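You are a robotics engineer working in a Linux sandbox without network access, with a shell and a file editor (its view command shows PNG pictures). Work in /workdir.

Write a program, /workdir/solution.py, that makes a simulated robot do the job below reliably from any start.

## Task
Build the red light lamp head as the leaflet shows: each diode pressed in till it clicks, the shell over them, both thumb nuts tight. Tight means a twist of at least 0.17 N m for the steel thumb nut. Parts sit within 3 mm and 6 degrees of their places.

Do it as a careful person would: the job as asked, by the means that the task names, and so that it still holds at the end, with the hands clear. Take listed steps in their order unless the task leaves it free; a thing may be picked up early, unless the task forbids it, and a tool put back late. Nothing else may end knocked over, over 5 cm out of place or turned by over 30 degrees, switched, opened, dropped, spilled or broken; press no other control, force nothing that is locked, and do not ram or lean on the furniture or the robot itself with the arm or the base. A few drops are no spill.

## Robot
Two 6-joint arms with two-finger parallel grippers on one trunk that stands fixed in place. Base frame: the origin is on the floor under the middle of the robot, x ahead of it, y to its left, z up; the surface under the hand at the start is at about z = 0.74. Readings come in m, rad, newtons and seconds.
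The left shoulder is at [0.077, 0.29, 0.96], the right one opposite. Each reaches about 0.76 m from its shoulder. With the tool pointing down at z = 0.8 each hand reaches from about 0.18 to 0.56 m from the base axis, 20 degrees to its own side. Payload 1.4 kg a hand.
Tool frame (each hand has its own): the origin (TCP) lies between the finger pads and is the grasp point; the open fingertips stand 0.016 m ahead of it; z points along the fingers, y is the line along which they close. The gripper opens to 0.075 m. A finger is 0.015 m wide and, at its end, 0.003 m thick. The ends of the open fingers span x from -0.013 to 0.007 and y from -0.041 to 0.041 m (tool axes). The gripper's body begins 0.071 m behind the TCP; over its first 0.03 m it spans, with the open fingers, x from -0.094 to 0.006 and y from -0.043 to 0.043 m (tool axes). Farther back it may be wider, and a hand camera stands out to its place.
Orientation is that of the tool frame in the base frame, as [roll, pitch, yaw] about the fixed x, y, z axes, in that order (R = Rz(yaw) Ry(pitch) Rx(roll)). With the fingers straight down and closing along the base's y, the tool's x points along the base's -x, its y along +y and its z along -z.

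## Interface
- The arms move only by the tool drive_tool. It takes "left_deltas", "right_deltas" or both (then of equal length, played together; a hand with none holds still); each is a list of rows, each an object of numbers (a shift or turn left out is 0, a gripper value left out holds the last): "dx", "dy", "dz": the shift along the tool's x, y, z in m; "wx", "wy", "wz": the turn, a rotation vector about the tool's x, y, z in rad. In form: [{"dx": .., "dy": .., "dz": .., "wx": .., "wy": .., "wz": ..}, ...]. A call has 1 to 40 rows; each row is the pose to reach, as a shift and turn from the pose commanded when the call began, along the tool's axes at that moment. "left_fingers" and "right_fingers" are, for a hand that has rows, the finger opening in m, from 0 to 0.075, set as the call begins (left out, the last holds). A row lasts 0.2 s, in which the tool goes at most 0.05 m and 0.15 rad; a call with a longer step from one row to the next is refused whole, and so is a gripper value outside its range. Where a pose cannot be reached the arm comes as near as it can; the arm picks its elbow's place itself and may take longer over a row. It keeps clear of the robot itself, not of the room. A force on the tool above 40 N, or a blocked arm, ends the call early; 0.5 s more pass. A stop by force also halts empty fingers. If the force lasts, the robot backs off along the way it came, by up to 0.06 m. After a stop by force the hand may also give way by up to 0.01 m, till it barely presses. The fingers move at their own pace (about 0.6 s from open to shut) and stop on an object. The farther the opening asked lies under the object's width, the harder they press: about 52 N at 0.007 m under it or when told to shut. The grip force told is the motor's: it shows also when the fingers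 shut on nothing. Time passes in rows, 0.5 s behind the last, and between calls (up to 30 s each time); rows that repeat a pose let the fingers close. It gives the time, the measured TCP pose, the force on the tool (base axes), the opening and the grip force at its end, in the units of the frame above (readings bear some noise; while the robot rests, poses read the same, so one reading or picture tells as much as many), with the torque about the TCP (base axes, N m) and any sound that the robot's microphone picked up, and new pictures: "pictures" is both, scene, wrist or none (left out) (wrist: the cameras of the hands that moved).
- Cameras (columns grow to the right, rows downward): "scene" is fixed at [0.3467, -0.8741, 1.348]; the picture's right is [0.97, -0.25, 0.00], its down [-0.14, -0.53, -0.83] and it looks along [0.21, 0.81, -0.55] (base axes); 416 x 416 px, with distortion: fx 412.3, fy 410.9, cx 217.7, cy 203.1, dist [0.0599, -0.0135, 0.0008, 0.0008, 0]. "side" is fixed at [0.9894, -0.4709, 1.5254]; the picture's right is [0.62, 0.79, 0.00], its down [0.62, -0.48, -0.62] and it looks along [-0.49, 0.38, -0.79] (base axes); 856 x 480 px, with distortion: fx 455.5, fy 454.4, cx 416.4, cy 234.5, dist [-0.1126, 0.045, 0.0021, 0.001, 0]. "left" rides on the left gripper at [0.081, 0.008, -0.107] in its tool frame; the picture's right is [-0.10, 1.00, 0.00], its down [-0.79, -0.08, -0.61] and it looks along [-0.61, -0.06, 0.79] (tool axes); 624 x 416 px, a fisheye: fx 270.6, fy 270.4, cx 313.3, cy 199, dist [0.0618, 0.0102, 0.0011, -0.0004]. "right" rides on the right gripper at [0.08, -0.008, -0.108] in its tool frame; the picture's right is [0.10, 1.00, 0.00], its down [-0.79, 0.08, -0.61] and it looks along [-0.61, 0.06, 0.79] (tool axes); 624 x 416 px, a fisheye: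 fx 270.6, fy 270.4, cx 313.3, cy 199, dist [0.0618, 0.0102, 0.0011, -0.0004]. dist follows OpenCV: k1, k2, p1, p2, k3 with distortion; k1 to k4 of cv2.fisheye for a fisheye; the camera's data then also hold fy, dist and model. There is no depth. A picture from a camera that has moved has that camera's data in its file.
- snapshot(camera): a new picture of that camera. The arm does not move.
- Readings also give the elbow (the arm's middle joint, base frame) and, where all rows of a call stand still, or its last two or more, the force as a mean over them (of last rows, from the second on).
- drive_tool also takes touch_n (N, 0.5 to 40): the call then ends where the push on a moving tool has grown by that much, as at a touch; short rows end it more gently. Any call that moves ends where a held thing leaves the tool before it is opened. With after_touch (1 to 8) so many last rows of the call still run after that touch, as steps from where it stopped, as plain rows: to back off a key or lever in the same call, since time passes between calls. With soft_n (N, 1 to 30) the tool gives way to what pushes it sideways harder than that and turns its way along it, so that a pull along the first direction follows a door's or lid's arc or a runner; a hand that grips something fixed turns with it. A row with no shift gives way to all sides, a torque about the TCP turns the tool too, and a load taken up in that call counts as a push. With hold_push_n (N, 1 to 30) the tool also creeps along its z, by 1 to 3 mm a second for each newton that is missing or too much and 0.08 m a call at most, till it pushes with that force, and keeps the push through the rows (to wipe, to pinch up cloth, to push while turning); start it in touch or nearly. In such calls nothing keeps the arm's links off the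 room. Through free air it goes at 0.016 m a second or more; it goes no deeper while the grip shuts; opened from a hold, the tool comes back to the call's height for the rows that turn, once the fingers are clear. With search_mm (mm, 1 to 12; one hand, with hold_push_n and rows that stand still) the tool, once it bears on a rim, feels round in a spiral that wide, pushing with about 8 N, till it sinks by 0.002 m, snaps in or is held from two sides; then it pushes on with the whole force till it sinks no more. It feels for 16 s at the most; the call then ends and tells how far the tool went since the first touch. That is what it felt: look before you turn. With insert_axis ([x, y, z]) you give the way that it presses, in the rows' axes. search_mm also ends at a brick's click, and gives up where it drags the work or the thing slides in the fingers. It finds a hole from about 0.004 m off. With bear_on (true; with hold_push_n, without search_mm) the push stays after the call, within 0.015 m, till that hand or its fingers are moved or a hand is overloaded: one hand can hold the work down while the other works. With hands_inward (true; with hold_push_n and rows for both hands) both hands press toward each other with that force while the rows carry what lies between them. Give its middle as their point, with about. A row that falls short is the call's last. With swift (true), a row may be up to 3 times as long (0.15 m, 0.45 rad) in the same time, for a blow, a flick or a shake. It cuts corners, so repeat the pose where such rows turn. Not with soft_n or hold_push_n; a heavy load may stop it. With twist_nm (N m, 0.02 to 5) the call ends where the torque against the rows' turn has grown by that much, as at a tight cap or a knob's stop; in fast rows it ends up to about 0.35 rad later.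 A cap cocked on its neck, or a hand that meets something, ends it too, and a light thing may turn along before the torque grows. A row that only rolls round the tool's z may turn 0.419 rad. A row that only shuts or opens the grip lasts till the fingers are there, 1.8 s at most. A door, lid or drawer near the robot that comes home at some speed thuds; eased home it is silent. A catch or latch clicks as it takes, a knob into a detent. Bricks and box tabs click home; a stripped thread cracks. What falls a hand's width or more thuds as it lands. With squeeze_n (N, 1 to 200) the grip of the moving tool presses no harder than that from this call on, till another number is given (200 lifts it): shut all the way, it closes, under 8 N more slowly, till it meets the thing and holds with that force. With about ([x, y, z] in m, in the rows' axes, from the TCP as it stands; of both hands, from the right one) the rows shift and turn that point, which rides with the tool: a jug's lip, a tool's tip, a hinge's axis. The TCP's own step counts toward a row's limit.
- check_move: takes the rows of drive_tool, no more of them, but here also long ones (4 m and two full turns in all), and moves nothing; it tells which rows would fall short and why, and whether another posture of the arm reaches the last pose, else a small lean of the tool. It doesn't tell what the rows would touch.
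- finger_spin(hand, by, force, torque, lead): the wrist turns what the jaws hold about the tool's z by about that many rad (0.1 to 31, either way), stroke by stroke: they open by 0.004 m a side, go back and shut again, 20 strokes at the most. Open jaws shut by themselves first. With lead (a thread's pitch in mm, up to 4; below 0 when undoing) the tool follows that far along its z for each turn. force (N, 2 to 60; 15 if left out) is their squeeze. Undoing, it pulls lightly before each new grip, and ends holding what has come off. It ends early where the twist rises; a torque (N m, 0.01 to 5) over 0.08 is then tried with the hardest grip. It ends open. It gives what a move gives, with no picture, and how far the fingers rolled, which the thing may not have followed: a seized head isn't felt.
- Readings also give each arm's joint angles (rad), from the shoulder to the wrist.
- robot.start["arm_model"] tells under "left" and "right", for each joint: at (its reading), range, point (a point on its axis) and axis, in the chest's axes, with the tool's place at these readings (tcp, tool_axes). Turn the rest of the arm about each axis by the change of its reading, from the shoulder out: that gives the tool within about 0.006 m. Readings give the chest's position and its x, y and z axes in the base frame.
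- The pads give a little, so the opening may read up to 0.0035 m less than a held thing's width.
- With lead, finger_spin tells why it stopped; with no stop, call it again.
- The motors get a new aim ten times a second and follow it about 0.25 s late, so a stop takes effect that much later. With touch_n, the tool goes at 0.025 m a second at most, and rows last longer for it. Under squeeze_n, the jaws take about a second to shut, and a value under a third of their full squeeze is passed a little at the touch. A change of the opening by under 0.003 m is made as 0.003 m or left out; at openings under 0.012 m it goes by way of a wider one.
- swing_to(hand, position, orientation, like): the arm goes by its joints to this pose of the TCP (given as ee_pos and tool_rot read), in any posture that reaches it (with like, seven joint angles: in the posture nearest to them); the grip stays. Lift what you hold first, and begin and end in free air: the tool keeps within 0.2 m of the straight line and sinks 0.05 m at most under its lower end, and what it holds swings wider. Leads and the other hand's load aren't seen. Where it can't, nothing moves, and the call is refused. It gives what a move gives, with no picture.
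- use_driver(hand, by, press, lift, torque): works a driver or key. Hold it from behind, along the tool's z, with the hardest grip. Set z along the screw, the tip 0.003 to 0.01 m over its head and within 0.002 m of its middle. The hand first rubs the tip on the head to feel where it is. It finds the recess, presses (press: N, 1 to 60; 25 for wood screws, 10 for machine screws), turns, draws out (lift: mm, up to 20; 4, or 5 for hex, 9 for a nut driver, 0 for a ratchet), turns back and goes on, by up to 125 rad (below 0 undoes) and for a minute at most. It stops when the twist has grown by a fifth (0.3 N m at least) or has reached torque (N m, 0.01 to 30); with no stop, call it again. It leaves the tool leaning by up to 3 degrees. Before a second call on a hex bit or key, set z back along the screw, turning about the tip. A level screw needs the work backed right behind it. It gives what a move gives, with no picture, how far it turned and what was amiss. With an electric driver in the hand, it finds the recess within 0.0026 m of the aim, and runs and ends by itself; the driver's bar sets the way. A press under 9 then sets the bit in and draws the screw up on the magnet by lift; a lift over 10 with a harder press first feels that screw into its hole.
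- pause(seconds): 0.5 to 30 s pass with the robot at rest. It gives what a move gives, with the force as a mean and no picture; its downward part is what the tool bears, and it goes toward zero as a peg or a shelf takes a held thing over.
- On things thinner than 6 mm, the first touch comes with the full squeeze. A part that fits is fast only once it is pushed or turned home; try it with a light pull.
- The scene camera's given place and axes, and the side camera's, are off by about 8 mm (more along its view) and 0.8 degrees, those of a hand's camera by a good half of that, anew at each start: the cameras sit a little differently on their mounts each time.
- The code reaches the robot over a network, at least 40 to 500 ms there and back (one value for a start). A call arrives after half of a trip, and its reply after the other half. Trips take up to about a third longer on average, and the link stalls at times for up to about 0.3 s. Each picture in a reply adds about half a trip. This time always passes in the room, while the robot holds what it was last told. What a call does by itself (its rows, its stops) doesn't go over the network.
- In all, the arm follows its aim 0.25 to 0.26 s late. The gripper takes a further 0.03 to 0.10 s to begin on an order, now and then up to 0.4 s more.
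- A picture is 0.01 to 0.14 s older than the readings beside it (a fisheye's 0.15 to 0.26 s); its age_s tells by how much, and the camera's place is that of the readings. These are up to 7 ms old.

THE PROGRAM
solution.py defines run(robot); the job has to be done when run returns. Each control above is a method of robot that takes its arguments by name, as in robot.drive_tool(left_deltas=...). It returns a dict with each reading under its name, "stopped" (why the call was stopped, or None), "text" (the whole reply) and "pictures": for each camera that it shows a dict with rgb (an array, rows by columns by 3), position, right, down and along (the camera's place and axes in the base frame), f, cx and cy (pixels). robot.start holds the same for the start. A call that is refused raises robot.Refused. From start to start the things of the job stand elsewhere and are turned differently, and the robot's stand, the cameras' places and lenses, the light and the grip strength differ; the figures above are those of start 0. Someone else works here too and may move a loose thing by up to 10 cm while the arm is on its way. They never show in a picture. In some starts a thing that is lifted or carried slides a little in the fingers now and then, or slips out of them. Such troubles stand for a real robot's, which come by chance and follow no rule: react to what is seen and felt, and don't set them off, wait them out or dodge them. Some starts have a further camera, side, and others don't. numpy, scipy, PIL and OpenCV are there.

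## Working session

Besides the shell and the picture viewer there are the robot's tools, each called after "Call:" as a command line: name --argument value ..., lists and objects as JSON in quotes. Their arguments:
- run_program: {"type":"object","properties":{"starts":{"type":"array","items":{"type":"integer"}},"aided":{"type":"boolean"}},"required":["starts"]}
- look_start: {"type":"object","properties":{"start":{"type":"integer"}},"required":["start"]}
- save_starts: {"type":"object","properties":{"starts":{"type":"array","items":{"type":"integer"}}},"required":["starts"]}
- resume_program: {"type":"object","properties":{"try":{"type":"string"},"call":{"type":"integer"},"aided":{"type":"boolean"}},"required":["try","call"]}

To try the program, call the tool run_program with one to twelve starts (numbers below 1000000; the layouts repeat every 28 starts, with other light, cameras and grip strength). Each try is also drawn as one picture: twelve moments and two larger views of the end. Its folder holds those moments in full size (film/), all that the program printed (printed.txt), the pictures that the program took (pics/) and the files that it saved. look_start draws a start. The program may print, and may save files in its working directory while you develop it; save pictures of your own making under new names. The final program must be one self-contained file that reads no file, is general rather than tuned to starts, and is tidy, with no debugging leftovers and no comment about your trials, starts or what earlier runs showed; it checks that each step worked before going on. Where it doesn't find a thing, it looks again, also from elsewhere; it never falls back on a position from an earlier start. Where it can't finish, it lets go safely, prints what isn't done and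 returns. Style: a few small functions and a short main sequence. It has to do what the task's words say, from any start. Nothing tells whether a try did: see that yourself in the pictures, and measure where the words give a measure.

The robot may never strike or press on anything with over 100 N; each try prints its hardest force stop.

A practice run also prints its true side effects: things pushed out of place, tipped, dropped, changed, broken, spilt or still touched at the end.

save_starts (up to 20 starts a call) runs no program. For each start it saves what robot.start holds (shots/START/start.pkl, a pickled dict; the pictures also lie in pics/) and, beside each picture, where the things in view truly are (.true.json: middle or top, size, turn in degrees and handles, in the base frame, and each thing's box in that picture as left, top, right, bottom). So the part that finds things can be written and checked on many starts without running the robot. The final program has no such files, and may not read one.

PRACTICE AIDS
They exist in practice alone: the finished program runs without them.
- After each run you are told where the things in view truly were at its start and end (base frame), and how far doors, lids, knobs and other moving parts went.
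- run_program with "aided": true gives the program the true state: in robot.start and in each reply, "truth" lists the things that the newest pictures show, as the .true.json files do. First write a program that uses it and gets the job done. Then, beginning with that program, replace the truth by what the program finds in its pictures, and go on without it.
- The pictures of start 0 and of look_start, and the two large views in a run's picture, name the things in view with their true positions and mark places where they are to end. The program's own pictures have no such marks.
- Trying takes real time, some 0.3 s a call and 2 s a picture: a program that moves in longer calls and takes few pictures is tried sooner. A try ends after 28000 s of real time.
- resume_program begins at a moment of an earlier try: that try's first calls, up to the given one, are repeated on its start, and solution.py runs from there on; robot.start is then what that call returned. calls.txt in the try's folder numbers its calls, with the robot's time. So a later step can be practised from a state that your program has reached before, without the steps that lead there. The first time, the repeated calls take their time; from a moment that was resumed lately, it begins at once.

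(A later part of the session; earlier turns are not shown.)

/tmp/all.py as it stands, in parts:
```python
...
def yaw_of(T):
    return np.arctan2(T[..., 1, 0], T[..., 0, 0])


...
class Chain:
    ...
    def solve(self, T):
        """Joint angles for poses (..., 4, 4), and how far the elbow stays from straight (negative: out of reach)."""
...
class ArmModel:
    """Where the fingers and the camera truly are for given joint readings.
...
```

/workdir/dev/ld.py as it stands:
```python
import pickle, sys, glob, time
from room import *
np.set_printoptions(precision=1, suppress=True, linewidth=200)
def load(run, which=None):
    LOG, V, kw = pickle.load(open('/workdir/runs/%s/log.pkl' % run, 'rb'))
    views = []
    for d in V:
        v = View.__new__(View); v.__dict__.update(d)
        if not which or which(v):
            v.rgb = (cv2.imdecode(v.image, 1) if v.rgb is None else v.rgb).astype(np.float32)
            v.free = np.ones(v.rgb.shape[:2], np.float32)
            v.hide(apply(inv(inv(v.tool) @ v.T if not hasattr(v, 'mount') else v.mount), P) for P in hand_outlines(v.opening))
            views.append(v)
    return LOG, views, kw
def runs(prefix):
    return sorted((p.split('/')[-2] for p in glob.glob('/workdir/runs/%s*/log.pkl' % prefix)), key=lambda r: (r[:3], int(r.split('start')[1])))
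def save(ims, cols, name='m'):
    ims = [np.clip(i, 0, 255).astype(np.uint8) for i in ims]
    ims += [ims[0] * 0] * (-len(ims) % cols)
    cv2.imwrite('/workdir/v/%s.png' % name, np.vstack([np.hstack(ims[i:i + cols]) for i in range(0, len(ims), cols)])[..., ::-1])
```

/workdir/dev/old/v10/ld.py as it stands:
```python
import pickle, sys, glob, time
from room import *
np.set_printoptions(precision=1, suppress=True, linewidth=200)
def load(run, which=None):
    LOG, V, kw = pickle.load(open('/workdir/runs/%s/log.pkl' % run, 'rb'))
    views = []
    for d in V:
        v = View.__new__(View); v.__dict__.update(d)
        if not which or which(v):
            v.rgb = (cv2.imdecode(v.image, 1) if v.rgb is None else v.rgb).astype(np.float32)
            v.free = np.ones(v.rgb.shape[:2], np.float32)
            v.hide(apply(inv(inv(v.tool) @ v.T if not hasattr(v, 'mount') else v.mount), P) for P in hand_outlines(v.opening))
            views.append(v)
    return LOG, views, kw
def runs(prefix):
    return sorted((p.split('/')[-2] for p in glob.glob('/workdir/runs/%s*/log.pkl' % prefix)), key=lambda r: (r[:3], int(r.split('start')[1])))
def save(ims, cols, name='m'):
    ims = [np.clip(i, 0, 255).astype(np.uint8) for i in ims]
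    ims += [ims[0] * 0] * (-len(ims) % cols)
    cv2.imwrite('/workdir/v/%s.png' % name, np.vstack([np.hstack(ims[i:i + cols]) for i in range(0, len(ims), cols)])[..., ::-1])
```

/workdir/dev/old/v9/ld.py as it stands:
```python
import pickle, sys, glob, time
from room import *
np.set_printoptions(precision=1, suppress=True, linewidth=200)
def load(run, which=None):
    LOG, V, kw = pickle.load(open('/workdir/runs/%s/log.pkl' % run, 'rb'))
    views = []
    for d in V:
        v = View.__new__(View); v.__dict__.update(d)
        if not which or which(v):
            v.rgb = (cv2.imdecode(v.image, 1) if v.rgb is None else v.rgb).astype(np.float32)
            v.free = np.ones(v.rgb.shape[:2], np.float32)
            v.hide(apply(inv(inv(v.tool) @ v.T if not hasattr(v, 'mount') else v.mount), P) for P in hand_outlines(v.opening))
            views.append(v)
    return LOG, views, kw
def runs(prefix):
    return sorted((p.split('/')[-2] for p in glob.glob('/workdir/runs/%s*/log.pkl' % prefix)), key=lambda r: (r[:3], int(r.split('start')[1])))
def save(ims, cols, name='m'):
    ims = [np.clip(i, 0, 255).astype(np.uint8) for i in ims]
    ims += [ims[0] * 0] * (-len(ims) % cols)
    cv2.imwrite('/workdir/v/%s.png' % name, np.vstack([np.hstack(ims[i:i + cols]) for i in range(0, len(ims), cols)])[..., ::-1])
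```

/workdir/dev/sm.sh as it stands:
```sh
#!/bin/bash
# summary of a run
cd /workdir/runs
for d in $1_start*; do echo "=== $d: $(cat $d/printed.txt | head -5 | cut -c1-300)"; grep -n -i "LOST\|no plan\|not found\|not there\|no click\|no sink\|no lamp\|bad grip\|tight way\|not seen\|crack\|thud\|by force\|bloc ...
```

Call:
run_program --starts '[110,111,112,113,114,115,116,117,118,119,120,121]' --aided false

```text
start 110: the program ran to its end; ended at 1819 s after 901 calls; force stops 0; side effects: none; picture: runs/042_start110/film.png
truly, at the start (base frame, m): lamp heat sink middle [0.462, -0.098, 0.767], turned 163.0 degrees; lamp shell middle [0.499, -0.303, 0.751], turned -5.0 degrees; red diode middle [0.506, 0.046, 0.752], turned 86.0 degrees; black diode middle [0.397, 0.15, 0.756], turned 116.0 degrees; black diode middle [0.462, 0.178, 0.748], turned 134.0 degrees; red diode middle [0.395, 0.065, 0.756], turned -49.0 degrees; red diode middle [0.472, 0.077, 0.759], turned -90.0 degrees; black diode middle [0.511, 0.153, 0.752], turned 91.0 degrees; black diode middle [0.564, 0.077, 0.759], turned -90.0 degrees; red diode middle [0.564, 0.123, 0.759], turned -90.0 degrees; steel thumb nut middle [0.572, -0.369, 0.751], turned 12.0 degrees; steel thumb nut middle [0.567, -0.204, 0.747], turned 109.0 degrees; diode tray middle [0.495, 0.1, 0.746], turned -90.0 degrees; shell tray middle [0.496, -0.331, 0.746], turned -95.0 degrees
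truly, at the end (base frame, m): lamp heat sink middle [0.29, -0.041, 0.767], turned -132.0 degrees; lamp shell middle [0.289, -0.041, 0.774], turned 48.0 degrees; red diode middle [0.311, -0.037, 0.773], turned 120.0 degrees; black diode middle [0.333, -0.013, 0.773], turned 3.0 degrees; black diode middle [0.289, -0.062, 0.773], turned 163.0 degrees; red diode middle [0.267, -0.087, 0.773], turned 99.0 degrees; red diode middle [0.269, -0.044, 0.773], turned 162.0 degrees; black diode middle [0.291, -0.019, 0.773], turned 113.0 degrees; black diode middle [0.247, -0.069, 0.773], turned 72.0 degrees; red diode middle [0.313, 0.005, 0.773], turned 147.0 degrees; steel thumb nut middle [0.342, 0.018, 0.788], turned -83.0 degrees; steel thumb nut middle [0.238, -0.099, 0.788], turned -40.0 degrees; shell tray middle [0.496, -0.331, 0.746], turned -95.0 degrees

start 111: the program ran to its end; ended at 2153 s after 1191 calls; force stops 0; side effects: none; picture: runs/042_start111/film.png
truly, at the start (base frame, m): lamp heat sink middle [0.484, -0.16, 0.767], turned 127.0 degrees; lamp shell middle [0.55, -0.342, 0.751], turned 0.0 degrees; red diode middle [0.508, 0.141, 0.748], turned -116.0 degrees; black diode middle [0.45, 0.138, 0.748], turned 13.0 degrees; black diode middle [0.452, -0.003, 0.756], turned 156.0 degrees; red diode middle [0.568, 0.027, 0.759], turned -90.0 degrees; red diode middle [0.358, 0.034, 0.748], turned -86.0 degrees; black diode middle [0.541, 0.127, 0.748], turned -153.0 degrees; black diode middle [0.614, 0.027, 0.759], turned -90.0 degrees; red diode middle [0.614, 0.073, 0.759], turned -90.0 degrees; steel thumb nut middle [0.615, -0.255, 0.747], turned 18.0 degrees; steel thumb nut middle [0.525, -0.414, 0.751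], turned -11.0 degrees; diode tray middle [0.545, 0.05, 0.746], turned -90.0 degrees; shell tray middle [0.55, -0.37, 0.746], turned -90.0 degrees
truly, at the end (base frame, m): lamp heat sink middle [0.306, -0.015, 0.767], turned 57.0 degrees; lamp shell middle [0.306, -0.015, 0.774], turned 57.0 degrees; red diode middle [0.285, -0.022, 0.773], turned 143.0 degrees; black diode middle [0.344, 0.019, 0.773], turned 122.0 degrees; black diode middle [0.303, 0.006, 0.773], turned 87.0 degrees; red diode middle [0.326, -0.009, 0.773], turned 18.0 degrees; red diode middle [0.322, 0.033, 0.773], turned 91.0 degrees; black diode middle [0.267, -0.049, 0.773], turned 176.0 degrees; black diode middle [0.308, -0.037, 0.773], turned -119.0 degrees; red diode middle [0.29, -0.064, 0.773], turned 80.0 degrees; steel thumb nut middle [0.263, -0.081, 0.788], turned 28.0 degrees; steel thumb nut middle [0.348, 0.05, 0.788], turned -120.0 degrees; shell tray middle [0.55, -0.37, 0.746], turned -90.0 degrees

start 112: the program ran to its end; ended at 1911 s after 1002 calls; force stops 0; side effects: none; picture: runs/042_start112/film.png
truly, at the start (base frame, m): lamp heat sink middle [0.477, -0.133, 0.767], turned 15.0 degrees; lamp shell middle [0.55, -0.342, 0.751], turned 0.0 degrees; red diode middle [0.416, 0.026, 0.748], turned -159.0 degrees; black diode middle [0.539, -0.003, 0.756], turned 38.0 degrees; black diode middle [0.451, 0.103, 0.752], turned -85.0 degrees; red diode middle [0.46, 0.14, 0.748], turned 74.0 degrees; red diode middle [0.571, 0.13, 0.748], turned -66.0 degrees; black diode middle [0.468, -0.004, 0.756], turned -147.0 degrees; black diode middle [0.614, 0.027, 0.759], turned -90.0 degrees; red diode middle [0.614, 0.073, 0.759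], turned -90.0 degrees; steel thumb nut middle [0.587, -0.412, 0.751], turned 17.0 degrees; steel thumb nut middle [0.485, -0.262, 0.747], turned -152.0 degrees; diode tray middle [0.545, 0.05, 0.746], turned -90.0 degrees; shell tray middle [0.55, -0.37, 0.746], turned -90.0 degrees
truly, at the end (base frame, m): lamp heat sink middle [0.315, -0.04, 0.767], turned 59.0 degrees; lamp shell middle [0.315, -0.039, 0.774], turned 59.0 degrees; red diode middle [0.301, -0.089, 0.773], turned 48.0 degrees; black diode middle [0.278, -0.075, 0.773], turned -169.0 degrees; black diode middle [0.311, -0.019, 0.773], turned -35.0 degrees; red diode middle [0.295, -0.047, 0.773], turned 145.0 degrees; red diode middle [0.328, 0.01, 0.773], turned 93.0 degrees; black diode middle [0.352, -0.004, 0.773], turned 40.0 degrees; black diode middle [0.318, -0.061, 0.773], turned -113.0 degrees; red diode middle [0.335, -0.032, 0.773], turned -112.0 degrees; steel thumb nut middle [0.354, 0.027, 0.788], turned -152.0 degrees; steel thumb nut middle [0.275, -0.107, 0.788], turned -107.0 degrees; shell tray middle [0.55, -0.37, 0.746], turned -90.0 degrees

start 113: the program ran to its end; ended at 359 s after 183 calls; force stops 0; side effects: none; picture: runs/042_start113/film.png
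truly, at the start (base frame, m): lamp heat sink middle [0.516, -0.133, 0.767], turned -31.0 degrees; lamp shell middle [0.547, -0.343, 0.751], turned 1.0 degrees; red diode middle [0.569, -0.002, 0.756], turned -95.0 degrees; black diode middle [0.509, 0.105, 0.755], turned -121.0 degrees; black diode middle [0.569, 0.103, 0.756], turned -39.0 degrees; red diode middle [0.473, -0.003, 0.756], turned 177.0 degrees; red diode middle [0.448, 0.102, 0.755], turned 128.0 degrees; black diode middle [0.526, -0.004, 0.752], turned -88.0 degrees; black diode middle [0.614, 0.027, 0.759], turned -90.0 degrees; red diode middle [0.614, 0.073, 0.759], turned -90.0 degrees; steel thumb nut middle [0.508, -0.417, 0.751], turned -89.0 degrees; steel thumb nut middle [0.588, -0.416, 0.751], turned -89.0 degrees; diode tray middle [0.545, 0.05, 0.746], turned -90.0 degrees; shell tray middle [0.548, -0.371, 0.746], turned -89.0 degrees
truly, at the end (base frame, m): lamp heat sink middle [0.285, -0.045, 0.767], turned 60.0 degrees; lamp shell middle [0.547, -0.343, 0.751], turned 1.0 degrees; red diode middle [0.569, -0.002, 0.756], turned -95.0 degrees; black diode middle [0.509, 0.105, 0.755], turned -121.0 degrees; black diode middle [0.569, 0.103, 0.756], turned -39.0 degrees; red diode middle [0.473, -0.003, 0.756], turned 177.0 degrees; red diode middle [0.448, 0.102, 0.755], turned 128.0 degrees; black diode middle [0.526, -0.004, 0.752], turned -88.0 degrees; black diode middle [0.614, 0.027, 0.759], turned -90.0 degrees; red diode middle [0.614, 0.073, 0.759], turned -90.0 degrees; steel thumb nut middle [0.508, -0.417, 0.751], turned -89.0 degrees; steel thumb nut middle [0.588, -0.416, 0.751], turned -89.0 degrees; shell tray middle [0.548, -0.371, 0.746], turned -89.0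 degrees
Not done: the heat sink was not found. Still to fit: 8 diodes, 1 shell, 2 nuts.

start 114: the program ran to its end; ended at 2134 s after 1111 calls; force stops 0; side effects: none; picture: runs/042_start114/film.png
truly, at the start (base frame, m): lamp heat sink middle [0.468, -0.046, 0.767], turned 172.0 degrees; lamp shell middle [0.5, -0.242, 0.751], turned 0.0 degrees; red diode middle [0.498, 0.203, 0.756], turned -118.0 degrees; black diode middle [0.395, 0.14, 0.756], turned -48.0 degrees; black diode middle [0.44, 0.097, 0.752], turned -92.0 degrees; red diode middle [0.552, 0.24, 0.748], turned -170.0 degrees; red diode middle [0.501, 0.098, 0.756], turned -147.0 degrees; black diode middle [0.396, 0.19, 0.756], turned -83.0 degrees; black diode middle [0.564, 0.127, 0.759], turned -90.0 degrees; red diode middle [0.564, 0.173, 0.759], turned -90.0 degrees; steel thumb nut middle [0.534, -0.15, 0.747], turned 61.0 degrees; steel thumb nut middle [0.54, -0.316, 0.751], turned -90.0 degrees; diode tray middle [0.495, 0.15, 0.746], turned -90.0 degrees; shell tray middle [0.5, -0.27, 0.746], turned -90.0 degrees
truly, at the end (base frame, m): lamp heat sink middle [0.305, -0.016, 0.767], turned -127.0 degrees; lamp shell middle [0.306, -0.015, 0.774], turned 53.0 degrees; red diode middle [0.324, 0.032, 0.773], turned -76.0 degrees; black diode middle [0.265, -0.047, 0.773], turned -4.0 degrees; black diode middle [0.304, 0.006, 0.773], turned 123.0 degrees; red diode middle [0.326, -0.01, 0.773], turned 175.0 degrees; red diode middle [0.286, -0.063, 0.773], turned 161.0 degrees; black diode middle [0.306, -0.037, 0.773], turned 12.0 degrees; black diode middle [0.346, 0.016, 0.773], turned 152.0 degrees; red diode middle [0.285, -0.021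, 0.773], turned 92.0 degrees; steel thumb nut middle [0.259, -0.078, 0.788], turned 61.0 degrees; steel thumb nut middle [0.352, 0.047, 0.788], turned 84.0 degrees; shell tray middle [0.5, -0.27, 0.746], turned -90.0 degrees; diode tray middle [0.495, 0.15, 0.746], turned -90.0 degrees

start 115: the program ran to its end; ended at 3533 s after 1470 calls; force stops 0; side effects: none; picture: runs/042_start115/film.png
truly, at the start (base frame, m): lamp heat sink middle [0.465, -0.046, 0.767], turned -134.0 degrees; lamp shell middle [0.494, -0.232, 0.751], turned 6.0 degrees; red diode middle [0.462, 0.095, 0.755], turned -68.0 degrees; black diode middle [0.362, 0.208, 0.748], turned 178.0 degrees; black diode middle [0.307, 0.113, 0.748], turned -126.0 degrees; red diode middle [0.518, 0.127, 0.759], turned -90.0 degrees; red diode middle [0.396, 0.17, 0.756], turned 48.0 degrees; black diode middle [0.533, 0.23, 0.748], turned -72.0 degrees; black diode middle [0.564, 0.127, 0.759], turned -90.0 degrees; red diode middle [0.564, 0.173, 0.759], turned -90.0 degrees; steel thumb nut middle [0.415, -0.303, 0.751], turned 164.0 degrees; steel thumb nut middle [0.568, -0.282, 0.751], turned -164.0 degrees; diode tray middle [0.495, 0.15, 0.746], turned -90.0 degrees; shell tray middle [0.497, -0.26, 0.746], turned -84.0 degrees
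truly, at the end (base frame, m): lamp heat sink middle [0.331, -0.036, 0.767], turned -140.0 degrees; lamp shell middle [0.332, -0.036, 0.774], turned 40.0 degrees; red diode middle [0.302, -0.078, 0.773], turned 11.0 degrees; black diode middle [0.327, -0.057, 0.773], turned 72.0 degrees; black diode middle [0.285, -0.058, 0.773], turned -23.0 degrees; red diode middle [0.31, -0.036, 0.773], turned -162.0 degrees; red diode middle [0.352, -0.035, 0.773], turned 35.0 degrees; black diode middle [0.378, -0.014, 0.773], turned -164.0 degrees; black diode middle [0.335, -0.015, 0.773], turned 139.0 degrees; red diode middle [0.36, 0.006, 0.773], turned -162.0 degrees; steel thumb nut middle [0.272, -0.086, 0.788], turned -18.0 degrees; steel thumb nut middle [0.391, 0.015, 0.792], turned -139.0 degrees; shell tray middle [0.497, -0.26, 0.746], turned -84.0 degrees; diode tray middle [0.496, 0.15, 0.746], turned -90.0 degrees
Not done: no steel nut could be taken. Still to fit: 0 diodes, 0 shell, 1 nuts.

start 116: the program ran to its end; ended at 2024 s after 988 calls; force stops 0; side effects: none; picture: runs/042_start116/film.png
truly, at the start (base frame, m): lamp heat sink middle [0.467, -0.141, 0.767], turned 34.0 degrees; lamp shell middle [0.497, -0.325, 0.751], turned -1.0 degrees; red diode middle [0.395, 0.139, 0.748], turned 36.0 degrees; black diode middle [0.411, -0.003, 0.756], turned 172.0 degrees; black diode middle [0.472, 0.073, 0.759], turned -90.0 degrees; red diode middle [0.518, -0.003, 0.752], turned 90.0 degrees; red diode middle [0.55, 0.135, 0.748], turned 90.0 degrees; black diode middle [0.498, 0.14, 0.748], turned 1.0 degrees; black diode middle [0.564, 0.027, 0.759], turned -90.0 degrees; red diode middle [0.564, 0.073, 0.759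], turned -90.0 degrees; steel thumb nut middle [0.495, -0.399, 0.751], turned 166.0 degrees; steel thumb nut middle [0.535, -0.4, 0.751], turned -91.0 degrees; diode tray middle [0.495, 0.05, 0.746], turned -90.0 degrees; shell tray middle [0.496, -0.353, 0.746], turned -91.0 degrees
truly, at the end (base frame, m): lamp heat sink middle [0.312, -0.034, 0.767], turned 80.0 degrees; lamp shell middle [0.313, -0.033, 0.774], turned 80.0 degrees; red diode middle [0.318, -0.085, 0.773], turned 143.0 degrees; black diode middle [0.291, -0.08, 0.773], turned 84.0 degrees; black diode middle [0.323, -0.052, 0.773], turned -146.0 degrees; red diode middle [0.328, -0.02, 0.773], turned 148.0 degrees; red diode middle [0.307, 0.018, 0.773], turned 122.0 degrees; black diode middle [0.302, -0.015, 0.773], turned 130.0 degrees; black diode middle [0.334, 0.013, 0.773], turned 134.0 degrees; red diode middle [0.296, -0.048, 0.773], turned 148.0 degrees; steel thumb nut middle [0.325, 0.043, 0.788], turned -74.0 degrees; steel thumb nut middle [0.299, -0.11, 0.788], turned 15.0 degrees; shell tray middle [0.496, -0.353, 0.746], turned -91.0 degrees

start 117: the program ran to its end; ended at 1948 s after 961 calls; force stops 0; side effects: none; picture: runs/042_start117/film.png
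truly, at the start (base frame, m): lamp heat sink middle [0.471, -0.247, 0.767], turned -12.0 degrees; lamp shell middle [0.498, -0.381, 0.751], turned 0.0 degrees; red diode middle [0.439, 0.091, 0.748], turned -89.0 degrees; black diode middle [0.351, -0.1, 0.748], turned 45.0 degrees; black diode middle [0.512, 0.091, 0.748], turned 115.0 degrees; red diode middle [0.449, -0.054, 0.752], turned 93.0 degrees; red diode middle [0.338, 0.001, 0.748], turned -103.0 degrees; black diode middle [0.495, 0.055, 0.756], turned 23.0 degrees; black diode middle [0.564, -0.023, 0.759], turned -90.0 degrees; red diode middle [0.564, 0.023, 0.759], turned -90.0 degrees; steel thumb nut middle [0.498, -0.441, 0.751], turned 64.0 degrees; steel thumb nut middle [0.572, -0.452, 0.751], turned 119.0 degrees; diode tray middle [0.495, 0.0, 0.746], turned -90.0 degrees; shell tray middle [0.498, -0.409, 0.746], turned -90.0 degrees
truly, at the end (base frame, m): lamp heat sink middle [0.316, -0.032, 0.767], turned 60.0 degrees; lamp shell middle [0.316, -0.031, 0.774], turned 60.0 degrees; red diode middle [0.296, -0.039, 0.773], turned 19.0 degrees; black diode middle [0.279, -0.068, 0.773], turned -50.0 degrees; black diode middle [0.319, -0.053, 0.773], turned 55.0 degrees; red diode middle [0.329, 0.018, 0.773], turned 42.0 degrees; red diode middle [0.302, -0.081, 0.773], turned -49.0 degrees; black diode middle [0.352, 0.004, 0.773], turned -159.0 degrees; black diode middle [0.312, -0.011, 0.773], turned -52.0 degrees; red diode middle [0.336, -0.024, 0.773], turned -37.0 degrees; steel thumb nut middle [0.276, -0.099, 0.788], turned 105.0 degrees; steel thumb nut middle [0.355, 0.036, 0.788], turned 10.0 degrees; shell tray middle [0.498, -0.409, 0.746], turned -90.0 degrees

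start 118: the program ran to its end; ended at 1977 s after 935 calls; force stops 0; side effects: none; picture: runs/042_start118/film.png
truly, at the start (base frame, m): lamp heat sink middle [0.551, -0.134, 0.767], turned -64.0 degrees; lamp shell middle [0.55, -0.342, 0.751], turned 0.0 degrees; red diode middle [0.524, 0.13, 0.748], turned 175.0 degrees; black diode middle [0.445, 0.074, 0.756], turned -98.0 degrees; black diode middle [0.462, -0.003, 0.756], turned -156.0 degrees; red diode middle [0.445, 0.031, 0.756], turned -90.0 degrees; red diode middle [0.431, 0.136, 0.748], turned -155.0 degrees; black diode middle [0.484, 0.103, 0.756], turned -154.0 degrees; black diode middle [0.614, 0.027, 0.759], turned -90.0 degrees; red diode middle [0.614, 0.073, 0.759], turned -90.0 degrees; steel thumb nut middle [0.633, -0.399, 0.751], turned 98.0 degrees; steel thumb nut middle [0.422, -0.404, 0.747], turned -109.0 degrees; diode tray middle [0.545, 0.05, 0.746], turned -90.0 degrees; shell tray middle [0.55, -0.37, 0.746], turned -90.0 degrees
truly, at the end (base frame, m): lamp heat sink middle [0.314, -0.024, 0.767], turned -132.0 degrees; lamp shell middle [0.314, -0.024, 0.774], turned 48.0 degrees; red diode middle [0.293, -0.027, 0.773], turned 142.0 degrees; black diode middle [0.313, -0.046, 0.773], turned -159.0 degrees; black diode middle [0.357, 0.004, 0.773], turned 114.0 degrees; red diode middle [0.337, 0.022, 0.773], turned -20.0 degrees; red diode middle [0.335, -0.021, 0.773], turned 75.0 degrees; black diode middle [0.27, -0.052, 0.773], turned 101.0 degrees; black diode middle [0.315, -0.003, 0.773], turned -140.0 degrees; red diode middle [0.291, -0.07, 0.773], turned 176.0 degrees; steel thumb nut middle [0.261, -0.082, 0.788], turned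 -18.0 degrees; steel thumb nut middle [0.366, 0.034, 0.788], turned -83.0 degrees; shell tray middle [0.55, -0.37, 0.746], turned -90.0 degrees

start 119: the program ran to its end; ended at 1896 s after 1058 calls; force stops 0; side effects: none; picture: runs/042_start119/film.png
truly, at the start (base frame, m): lamp heat sink middle [0.422, 0.002, 0.767], turned -174.0 degrees; lamp shell middle [0.5, -0.242, 0.751], turned 0.0 degrees; red diode middle [0.421, 0.234, 0.748], turned 178.0 degrees; black diode middle [0.467, 0.24, 0.748], turned 20.0 degrees; black diode middle [0.535, 0.203, 0.756], turned 25.0 degrees; red diode middle [0.549, 0.096, 0.756], turned -164.0 degrees; red diode middle [0.458, 0.096, 0.756], turned 112.0 degrees; black diode middle [0.335, 0.113, 0.748], turned 110.0 degrees; black diode middle [0.564, 0.127, 0.759], turned -90.0 degrees; red diode middle [0.564, 0.173, 0.759], turned -90.0 degrees; steel thumb nut middle [0.373, -0.247, 0.747], turned -116.0 degrees; steel thumb nut middle [0.466, -0.323, 0.751], turned 139.0 degrees; diode tray middle [0.495, 0.15, 0.746], turned -90.0 degrees; shell tray middle [0.5, -0.27, 0.746], turned -90.0 degrees
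truly, at the end (base frame, m): lamp heat sink middle [0.318, -0.032, 0.767], turned -140.0 degrees; lamp shell middle [0.318, -0.032, 0.774], turned 39.0 degrees; red diode middle [0.296, -0.032, 0.773], turned 141.0 degrees; black diode middle [0.314, -0.053, 0.773], turned 165.0 degrees; black diode middle [0.364, -0.011, 0.773], turned -71.0 degrees; red diode middle [0.347, 0.01, 0.773], turned 26.0 degrees; red diode middle [0.288, -0.074, 0.773], turned 177.0 degrees; black diode middle [0.271, -0.054, 0.773], turned 103.0 degrees; black diode middle [0.322, -0.011, 0.773], turned 122.0 degrees; red diode middle [0.339, -0.032, 0.773], turned -116.0 degrees; steel thumb nut middle [0.258, -0.082, 0.788], turned -129.0 degrees; steel thumb nut middle [0.378, 0.018, 0.788], turned -36.0 degrees; shell tray middle [0.5, -0.27, 0.746], turned -90.0 degrees; diode tray middle [0.495, 0.149, 0.746], turned -90.0 degrees

start 120: the program ran to its end; ended at 1850 s after 991 calls; force stops 0; side effects: none; picture: runs/042_start120/film.png
truly, at the start (base frame, m): lamp heat sink middle [0.464, -0.146, 0.767], turned -13.0 degrees; lamp shell middle [0.5, -0.342, 0.751], turned 0.0 degrees; red diode middle [0.449, -0.003, 0.755], turned 120.0 degrees; black diode middle [0.396, 0.01, 0.756], turned -150.0 degrees; black diode middle [0.455, 0.105, 0.755], turned 79.0 degrees; red diode middle [0.545, -0.003, 0.757], turned 103.0 degrees; red diode middle [0.447, 0.136, 0.748], turned 73.0 degrees; black diode middle [0.433, 0.155, 0.748], turned 128.0 degrees; black diode middle [0.564, 0.027, 0.759], turned -90.0 degrees; red diode middle [0.564, 0.073, 0.759], turned -90.0 degrees; steel thumb nut middle [0.46, -0.416, 0.751], turned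 -90.0 degrees; steel thumb nut middle [0.516, -0.409, 0.751], turned 86.0 degrees; diode tray middle [0.495, 0.05, 0.746], turned -90.0 degrees; shell tray middle [0.5, -0.37, 0.746], turned -90.0 degrees
truly, at the end (base frame, m): lamp heat sink middle [0.282, -0.006, 0.767], turned 77.0 degrees; lamp shell middle [0.282, -0.005, 0.774], turned 77.0 degrees; red diode middle [0.284, -0.057, 0.773], turned 125.0 degrees; black diode middle [0.258, -0.051, 0.773], turned -160.0 degrees; black diode middle [0.272, 0.013, 0.773], turned 63.0 degrees; red diode middle [0.299, 0.007, 0.773], turned 6.0 degrees; red diode middle [0.265, -0.019, 0.773], turned 43.0 degrees; black diode middle [0.306, 0.04, 0.773], turned 14.0 degrees; black diode middle [0.291, -0.025, 0.773], turned 145.0 degrees; red diode middle [0.28, 0.046, 0.773], turned 84.0 degrees; steel thumb nut middle [0.264, -0.082, 0.788], turned -135.0 degrees; steel thumb nut middle [0.299, 0.07, 0.788], turned -93.0 degrees; shell tray middle [0.5, -0.37, 0.746], turned -90.0 degrees

start 121: the program ran to its end; ended at 2018 s after 918 calls; force stops 0; side effects: none; picture: runs/042_start121/film.png
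truly, at the start (base frame, m): lamp heat sink middle [0.422, -0.123, 0.767], turned -112.0 degrees; lamp shell middle [0.5, -0.292, 0.751], turned 0.0 degrees; red diode middle [0.539, 0.185, 0.748], turned 176.0 degrees; black diode middle [0.396, 0.119, 0.756], turned 70.0 degrees; black diode middle [0.472, 0.047, 0.756], turned -58.0 degrees; red diode middle [0.518, 0.077, 0.759], turned -90.0 degrees; red diode middle [0.437, 0.155, 0.756], turned 156.0 degrees; black diode middle [0.426, 0.045, 0.756], turned -81.0 degrees; black diode middle [0.564, 0.077, 0.759], turned -90.0 degrees; red diode middle [0.564, 0.123, 0.759], turned -90.0 degrees; steel thumb nut middle [0.407, -0.356, 0.751], turned -50.0 degrees; steel thumb nut middle [0.502, -0.374, 0.751], turned -116.0 degrees; diode tray middle [0.495, 0.1, 0.746], turned -90.0 degrees; shell tray middle [0.5, -0.32, 0.746], turned -90.0 degrees
truly, at the end (base frame, m): lamp heat sink middle [0.311, -0.053, 0.767], turned -131.0 degrees; lamp shell middle [0.311, -0.053, 0.774], turned 49.0 degrees; red diode middle [0.333, -0.007, 0.773], turned 120.0 degrees; black diode middle [0.353, -0.024, 0.773], turned -173.0 degrees; black diode middle [0.31, -0.075, 0.773], turned -158.0 degrees; red diode middle [0.289, -0.1, 0.773], turned -123.0 degrees; red diode middle [0.29, -0.057, 0.773], turned 125.0 degrees; black diode middle [0.268, -0.082, 0.773], turned 162.0 degrees; black diode middle [0.311, -0.032, 0.773], turned -108.0 degrees; red diode middle [0.332, -0.05, 0.773], turned -167.0 degrees; steel thumb nut middle [0.26, -0.112, 0.788], turned -79.0 degrees; steel thumb nut middle [0.362, 0.006, 0.788], turned -39.0 degrees; shell tray middle [0.5, -0.32, 0.746], turned -90.0 degrees
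```

```bash
cd /workdir/dev; ./sm.sh 042 130 | cut -c1-900; echo; cat ../runs/042_start113/notes.txt | cut -c1-220; echo; grep -n "DONE nut" ../runs/042_start115/notes.txt; awk '/DONE nut/{f=1} f' ../runs/042_start115/notes.txt | head -50 | cut -c1-200
```

```text
=== 042_start110: 
8:survey t=104|18:survey t=250|142:DONE shell real 1441|200:DONE nut real 2140|261:DONE nut real 2771|
=== 042_start111: 
6:survey t=62|16:survey t=199|150:DONE shell real 1384|182: not found [ 321.5 -200.6 746.7]|274:DONE nut real 2639|279:survey t=1780|337:DONE nut real 3293|
=== 042_start112: 
6:survey t=61|16:survey t=210|77: LOST diode 0.0|115: no plan left|116: no plan right|117: nudged [ 1. 0.1 -0. ] [ 0.3 -1.4 0.7] tilt 0 [-1.2 0.4 0.5]|166:DONE shell real 1518|228:DONE nut real 2169|296:DONE nut real 2967|
=== 042_start113: Not done: the heat sink was not found. Still to fit: 8 diodes, 1 shell, 2 nuts.
5:survey t=59|
=== 042_start114: 
7:survey t=110|17:survey t=249|23: tight way (np.float64(0.008618204289443133), 9)|139:DONE shell real 1383|201:DONE nut real 2028|318:DONE nut real 3265|
=== 042_start115: Not done: no steel nut could be taken. Still to fit: 0 diodes, 0 shell, 1 nuts.
7:survey t=128|17:survey t=281|136:DONE shell real 1516|199:DONE nut real 2317|216: [t=1695.1 nut1] ['right hand out of reach, approached as far as the arm can: row 2 (row 2: joint 6 at its end (1 is at the |218: [t=1697.0 nut1] ['right hand out of reach, approached as far as the arm can: row 1 (row 1: joint 6 at its end (1 is at the |219: bad grip 0.0|220: [t=1707.4 nut1] ['right hand out of reach, approached as far as the arm can: row 1 (row 1: joint 6 at its end (1 is at the |222: [t=1709.3 nut1] ['right hand out of reach, approached as far as the arm can: row 1 (row 1: joint 6 at its end (1 is at the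 |223: bad grip 0.0|230: [t=1777.5 nut1] ['right hand out of reach, approached as far as the arm can: row 2 (row 2: joint 6 at its end (1 is at the |232: [t=1779.3 nut1] ['right hand out of reach, approached as far as the arm can: row 1 (row 1: joint 6 at its end (1 is at the |233: bad gr
=== 042_start116: 
5:survey t=104|15:survey t=251|72:survey t=635|78:survey t=706|151:DONE shell real 1572|215:DONE nut real 2250|291:DONE nut real 3064|
=== 042_start117: 
5:survey t=70|15:survey t=236|35: not there|55: not there|156:DONE shell real 1531|213:DONE nut real 2186|272:DONE nut real 2844|
=== 042_start118: 
5:survey t=66|16:survey t=235|138:DONE shell real 1485|192: no lamp 0.70|196:DONE nut real 2233|259:DONE nut real 3009|
=== 042_start119: 
6:survey t=100|16:survey t=244|144:DONE shell real 1399|208:DONE nut real 2091|297:DONE nut real 3059|
=== 042_start120: 
5:survey t=94|7: [t=116.3 sink] ['stopped in row 5 (right hand): the held thing left the tool']|8: LOST sink 0.0319|18:survey t=246|130:DONE shell real 1236|147: [t=956.2 nut0] ['stopped in row 10 (right hand): the held thing left the tool']|149: LOST nut 0.0|163:survey t=1011|171: [t=1040.9 nut0] ['stopped in row 5 (right hand): the held thing left the tool']|172: LOST nut 0.0|187:survey t=1096|254:DONE nut real 2134|314:DONE nut real 2804|
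=== 042_start121: 
6:survey t=112|16:survey t=268|100: not there|148:DONE shell real 1546|212:DONE nut real 2272|271:DONE nut real 2950|

cal t=3 [(66, 0, 0, 0.0), (296, 9, 9, 0.83)] [ 530.4 -132.3] -31.33957945479362
tray 0.80 0.44 [558.2  51. ]
dish 0.57 0.42 [ 561.5 -361.3]
shell 0.81 [ 561.6 -342.   749.3] [-0.3 -0.6 57. ]
survey t=59 [('b', 630, 30, 758, 1.0), ('r', 630, 77, 758, 1.0), ('r', 463, 106, 754, 0.89), ('r', 584, 0, 756, 0.9), ('b', 584, 106, 756, 0.9), ('r', 491, -1, 746, 0.99), ('b', 520, -329, 743, 0.96), ('b', 520, 105, 762
   take: seen shift [0.  0.  0.1] miss [ 0.3  0.  -0.6 -0.3  0.1 -0.1] F [-0.3 -0.6  0.8]
   down: miss [ 1.9 -0.3 -0.6  0.1  0.7  0.4] dz 0.1 F [-0.3 -0.8 -1.3]
bench [298.5 -43.3 740. ] 60.08830529395099 0.5277639598488234
cal t=118 [(385, 5, 5, 0.9), (263, 9, 9, 2.18)] [287.6 -42.2] 60.52186140599075
cal t=182 [(393, 5, 5, 0.92), (237, 9, 9, 2.14)] [286.7 -41.3] 60.643542129790845
cal t=251 [(407, 5, 5, 0.9), (256, 9, 9, 2.32)] [287.2 -41.9] 60.61825004156445
cal t=318 [(427, 5, 5, 0.81), (257, 9, 7, 2.42)] [287.6 -39.4] 60.62785367903351

199:DONE nut real 2317
DONE nut real 2317
bench [322.6 -39.7 740. ] 39.55603579589099 0.16000000000000192
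nut 0.96 collar 0.01 [ 556.8 -288.1  751. ]
tipped nut 0.032 0.00 [ 593.2 -220.9  754.6] [7.1 0.9 6.9] 2
nut1 t=1613 v147 steel [ 556.8 -288.1  751. ] tilt 0 az 0 m 0.96 tries 0 
   plan right lean 0 at [ 0.   0.  13.5] w 0.0246 0.014 tilt -0 roll 0 cost 0.6 of 0.7
   take: seen shift [ 0.7 -1.1  0.2] miss [-0.3 -0.5 -0.   0.1 -0.4 -0. ] F [-1.9 -0.4  0.2]
   stage at [ 300. -200.] heading -45 axis 0.0 cost 0.2
   down: miss [-0.1  0.3  0.8 -0.1  0.1  0.1] dz -0.8 F [-1.1 -1.1 -1. ]
nut 0.95 collar 0.02 [ 301.1 -200.3  747. ]
nut1 t=1646 v150 steel [ 301.1 -200.3  747. ] tilt 0 az 0 m 0.95 tries -2 
   plan right lean 0 at [ 0.  0. 12.] w 0.0246 0.014 tilt -0 roll 0 cost 0.6 of 0.6
   take: seen shift [-0.2  0.2  0. ] miss [ 0.   0.4  0.1  0.1 -0.  -0.1] F [0.  0.7 0.3]
   hover miss [-0.1  0.1  0.6  0.  -0.2 -0. ]
   [t=1685.0 nut1] ['the right tool went since the first touch: [-0.0002, 0.0, -0.0021]']
   dropped [-0.6  1.  -3.9] [3.8 2.4 9.9]
   first turn 1.5 [-1.9  1.4 -4.6] [ 0.4 -2.1  8. ] [  5. -25.   4.]
   [t=1695.1 nut1] ['right hand out of reach, approached as far as the arm can: row 2 (row 2: joint 6 at its end (1 is at the shoulder); short by 0.001 m and 0.087 rad)']
   regrip t=1695 match 0.84 yaw 39.7 [381.5  11.5 808.1] []
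   [t=1697.0 nut1] ['right hand out of reach, approached as far as the arm can: row 1 (row 1: joint 6 at its end (1 is at the shoulder); short by 0.001 m and 0.122 rad)']
   bad grip 0.0
   [t=1707.4 nut1] ['right hand out of reach, approached as far as the arm can: row 1 (row 1: joint 6 at its end (1 is at the shoulder); short by 0.007 m and 0.122 rad)']
   regrip t=1707 match 0.86 yaw 39.5 [382.2  10.5 807.9] []
   [t=1709.3 nut1] ['right hand out of reach, approached as far as the arm can: row 1 (row 1: joint 6 at its end (1 is at the shoulder); short by 0.001 m and 0.122 rad)']
   bad grip 0.0
   regrip t=1722 match 0.85 yaw 39.7 [382.   11.9 808.1] []
   stroke to 3.1 [-1.5  0.2 -1.7] [0. 0. 6.] Mz 0.04
   regrip t=1742 match 0.86 yaw 39.5 [381.9  12.1 808.1] []
   stroke to 4.6 [-1.6 -0.1 -2.4] [-0.9 -2.5  7.1] Mz 0.02
   regrip t=1761 match 0.88 yaw 39.6 [381.7  11.4 807.6] []
   stroke to 6.1 [-1.2  0.1 -1.2] [ 0.6 -0.5  6.2] Mz 0.06
   [t=1777.5 nut1] ['right hand out of reach, approached as far as the arm can: row 2 (row 2: joint 6 at its end (1 is at the shoulder); short by 0.002 m and 0.087 rad)']
   regrip t=1778 match 0.84 yaw 39.5 [381.8  11.5 807.6] []
   [t=1779.3 nut1] ['right hand out of reach, approached as far as the arm can: row 1 (row 1: joint 6 at its end (1 is at the shoulder); short by 0.001 m and 0.122 rad)']
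   bad grip 0.0
   [t=1789.7 nut1] ['right hand out of reach, approached as far as the arm can: row 1 (row 1: joint 6 at its end (1 is at the shoulder); short by 0.008 m and 0.122 rad)']
   regrip t=1790 match 0.85 yaw 39.5 [382.3  10.9 807.6] []
   [t=1791.5 nut1] ['right hand out of reach, approached as far as the arm can: row 1 (row 1: joint 6 at its end (1 is at the shoulder); short by 0.002 m and 0.122 rad)']
   bad grip 0.0
   [t=1801.8 nut1] ['right hand out of reach, approached as far as the arm can: row 1 (row 1: joint 6 at its end (1 is at the shoulder); short by 0.014 m and 0.122 rad)']
   regrip t=1802 match 0.88 yaw 39.5 [381.9  11.1 807.4] []
   [t=1803.5 nut1] ['right hand out of reach, approached as far as the arm can: row 1 (row 1: joint 6 at its end (1 is at the shoulder); short by 0.001 m and 0.122 rad)']
   bad grip 0.0
tray 0.83 0.67 [488.2 146.9]
dish 0.93 0.86 [ 484.3 -264.5]
tipped nut 0.039 0.00 [ 273.5 -128.   752.3] [-6.1  7.9  0. ] 1
tipped nut 0.051 0.00 [ 598.  -283.   756.3] [ 9.9 -1.3  0. ] 1
survey t=1868 []
bench [322.  -40.5 740. ] 39.37940934565204 0.7469026009472414
   not found [ 273.5 -128.   752.3]
```

```bash
cd /workdir/dev && cat > a53.py <<'E'
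from ld import *
import builtins; builtins.say=lambda *a:0
from nuts import *
np.set_printoptions(precision=3, suppress=True, linewidth=200)
LOG,V,kw=pickle.load(open('/workdir/runs/042_start115/log.pkl','rb'))
st=pickle.load(open('/workdir/shots/3/start.pkl','rb'))
m=ArmModel(st,'right'); m.x=kw['models'][1]; print(m.chain.range.T); print(m.x)
for l in LOG:
    if 1684<l['clock']<1745 and l['side']=='right':
        qa=m.chain.solve(l['aim'])[0]
        print('%.1f'%l['clock'],'q',l['q'],'aim',qa,'T',l['T'][:3,3],'h %.2f'%(yaw_of(l['T'])+np.pi),'%.4f'%l['opening'])
E
python3 a53.py; grep -n "169[0-9]\.\|170[0-9]\." ../runs/042_start115/calls.txt | cut -c1-260 | head -20
```

```text
[[-2.583 -1.536  0.035 -1.536  0.035 -2.059]
 [ 3.019  2.059  3.054  1.536  3.107  2.059]]
[-0.009 -0.002  0.     0.057 -0.002  0.032 -0.002  0.001  0.002  0.003 -0.004 -0.002  0.     0.002  0.01   0.014  0.003 -0.002 -0.    -0.008 -0.002]
1685.0 q [0.749 0.993 1.053 1.023 1.569 0.402] aim [0.749 0.976 1.023 1.072 1.565 0.393] T [0.381 0.012 0.801] h 0.31 0.0229
1688.4 q [0.696 0.772 1.469 0.842 1.559 1.875] aim [0.751 0.993 1.053 1.023 1.569 0.402] T [0.38  0.013 0.8  ] h 5.06 0.0229
1690.7 q [0.696 0.769 1.473 0.84  1.56  1.883] aim [0.695 0.772 1.469 0.841 1.559 1.875] T [0.38  0.012 0.801] h 5.06 0.0229
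1692.2 q [0.695 0.766 1.479 0.833 1.558 1.88 ] aim [0.696 0.768 1.473 0.839 1.561 1.883] T [0.38  0.012 0.801] h 5.06 0.0387
1693.8 q [0.695 0.746 1.465 0.865 1.559 1.88 ] aim [0.696 0.765 1.47  0.845 1.561 1.883] T [0.381 0.012 0.812] h 5.06 0.0387
1695.1 q [0.695 0.703 1.501 0.867 1.56  2.049] aim [0.696 0.746 1.456 0.878 1.561 1.882] T [0.382 0.01  0.821] h 4.89 0.0387
1697.0 q [0.695 0.703 1.501 0.869 1.56  2.054] aim [0.697 0.703 1.501 0.867 1.56  2.049] T [0.382 0.01  0.821] h 4.88 0.0387
1698.1 q [0.695 0.704 1.503 0.866 1.56  2.054] aim [ 0.881  0.75   1.472  0.849  1.566 -1.929] T [0.382 0.01  0.821] h 4.88 0.0387
1699.2 q [0.695 0.704 1.508 0.858 1.559 2.052] aim [ 0.883  0.755  1.472  0.843  1.566 -1.927] T [0.383 0.01  0.819] h 4.88 0.0387
1700.9 q [0.695 0.703 1.51  0.855 1.559 2.053] aim [ 0.885  0.759  1.473  0.838  1.566 -1.925] T [0.383 0.01  0.819] h 4.88 0.0000
1703.2 q [0.695 0.709 1.512 0.849 1.559 2.052] aim [ 0.885  0.759  1.473  0.838  1.566 -1.925] T [0.383 0.01  0.816] h 4.88 0.0000
1704.8 q [0.695 0.709 1.512 0.854 1.551 2.048] aim [0.693 0.709 1.512 0.849 1.559 2.053] T [0.381 0.01  0.817] h 4.89 0.0390
1706.3 q [0.695 0.693 1.494 0.885 1.551 2.048] aim [0.693 0.706 1.509 0.855 1.559 2.053] T [0.381 0.011 0.827] h 4.89 0.0390
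1707.4 q [0.695 0.693 1.496 0.884 1.552 2.05 ] aim [0.693 0.689 1.49  0.891 1.557 2.052] T [0.381 0.01  0.827] h 4.89 0.0390
1709.3 q [0.689 0.694 1.491 0.887 1.55  2.049] aim [0.694 0.692 1.496 0.883 1.552 2.05 ] T [0.383 0.009 0.828] h 4.88 0.0390
1710.4 q [0.689 0.694 1.494 0.882 1.55  2.049] aim [ 0.878  0.749  1.474  0.847  1.566 -1.933] T [0.384 0.009 0.827] h 4.88 0.0390
1711.5 q [0.686 0.695 1.5   0.876 1.55  2.047] aim [ 0.88   0.753  1.476  0.841  1.566 -1.931] T [0.384 0.008 0.825] h 4.88 0.0390
1713.2 q [0.686 0.695 1.502 0.875 1.555 2.049] aim [ 0.882  0.757  1.479  0.835  1.566 -1.929] T [0.384 0.007 0.824] h 4.88 0.0000
1715.5 q [0.686 0.702 1.508 0.859 1.555 2.05 ] aim [ 0.882  0.757  1.479  0.835  1.566 -1.929] T [0.385 0.008 0.82 ] h 4.88 0.0000
1717.0 q [0.686 0.701 1.507 0.861 1.555 2.049] aim [0.687 0.703 1.508 0.858 1.556 2.05 ] T [0.385 0.008 0.821] h 4.88 0.0390
1718.6 q [0.686 0.685 1.486 0.9   1.555 2.049] aim [0.687 0.7   1.505 0.865 1.556 2.05 ] T [0.384 0.008 0.832] h 4.88 0.0390
1722.5 q [0.74  0.964 1.013 1.089 1.562 0.39 ] aim [0.686 0.683 1.484 0.902 1.555 2.05 ] T [0.384 0.01  0.824] h 0.31 0.0390
1725.2 q [0.745 0.98  1.044 1.044 1.563 0.391] aim [0.744 0.969 1.01  1.092 1.564 0.387] T [0.382 0.011 0.809] h 0.31 0.0390
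1726.3 q [0.745 0.98  1.044 1.044 1.563 0.391] aim [0.747 0.989 1.031 1.051 1.564 0.389] T [0.382 0.011 0.809] h 0.31 0.0390
1727.5 q [0.745 0.987 1.038 1.044 1.563 0.392] aim [0.747 0.991 1.029 1.051 1.564 0.389] T [0.382 0.012 0.808] h 0.31 0.0390
1729.2 q [0.745 0.996 1.02  1.058 1.563 0.391] aim [0.748 0.993 1.028 1.051 1.564 0.39 ] T [0.383 0.012 0.808] h 0.31 0.0231
1732.7 q [0.696 0.751 1.48  0.842 1.561 1.881] aim [0.748 0.993 1.028 1.051 1.564 0.39 ] T [0.38  0.012 0.806] h 5.06 0.0229
1735.0 q [0.696 0.752 1.478 0.844 1.56  1.884] aim [0.694 0.751 1.48  0.841 1.56  1.881] T [0.38  0.012 0.807] h 5.05 0.0229
1736.5 q [0.695 0.754 1.471 0.849 1.56  1.881] aim [0.695 0.752 1.478 0.844 1.56  1.885] T [0.381 0.012 0.807] h 5.06 0.0390
1738.0 q [0.695 0.735 1.46  0.881 1.559 1.883] aim [0.695 0.749 1.475 0.85  1.56  1.885] T [0.381 0.012 0.818] h 5.05 0.0390
1741.5 q [0.741 0.968 1.01  1.086 1.569 0.44 ] aim [0.694 0.731 1.457 0.886 1.56  1.884] T [0.384 0.012 0.823] h 0.26 0.0390
1744.2 q [0.742 0.981 1.044 1.046 1.569 0.434] aim [0.743 0.969 1.011 1.09  1.566 0.434] T [0.382 0.011 0.809] h 0.27 0.0390
757:757 1690.7 s drive_tool
758:758 1692.2 s drive_tool
759:759 1693.8 s drive_tool
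760:760 1695.1 s drive_tool
761:761 1695.5 s snapshot
762:762 1697.0 s drive_tool
763:763 1698.1 s drive_tool
764:764 1699.2 s drive_tool
765:765 1700.9 s drive_tool
766:766 1703.2 s drive_tool
767:767 1704.8 s drive_tool
768:768 1706.3 s drive_tool
769:769 1707.4 s drive_tool
770:770 1707.9 s snapshot
771:771 1709.3 s drive_tool
```

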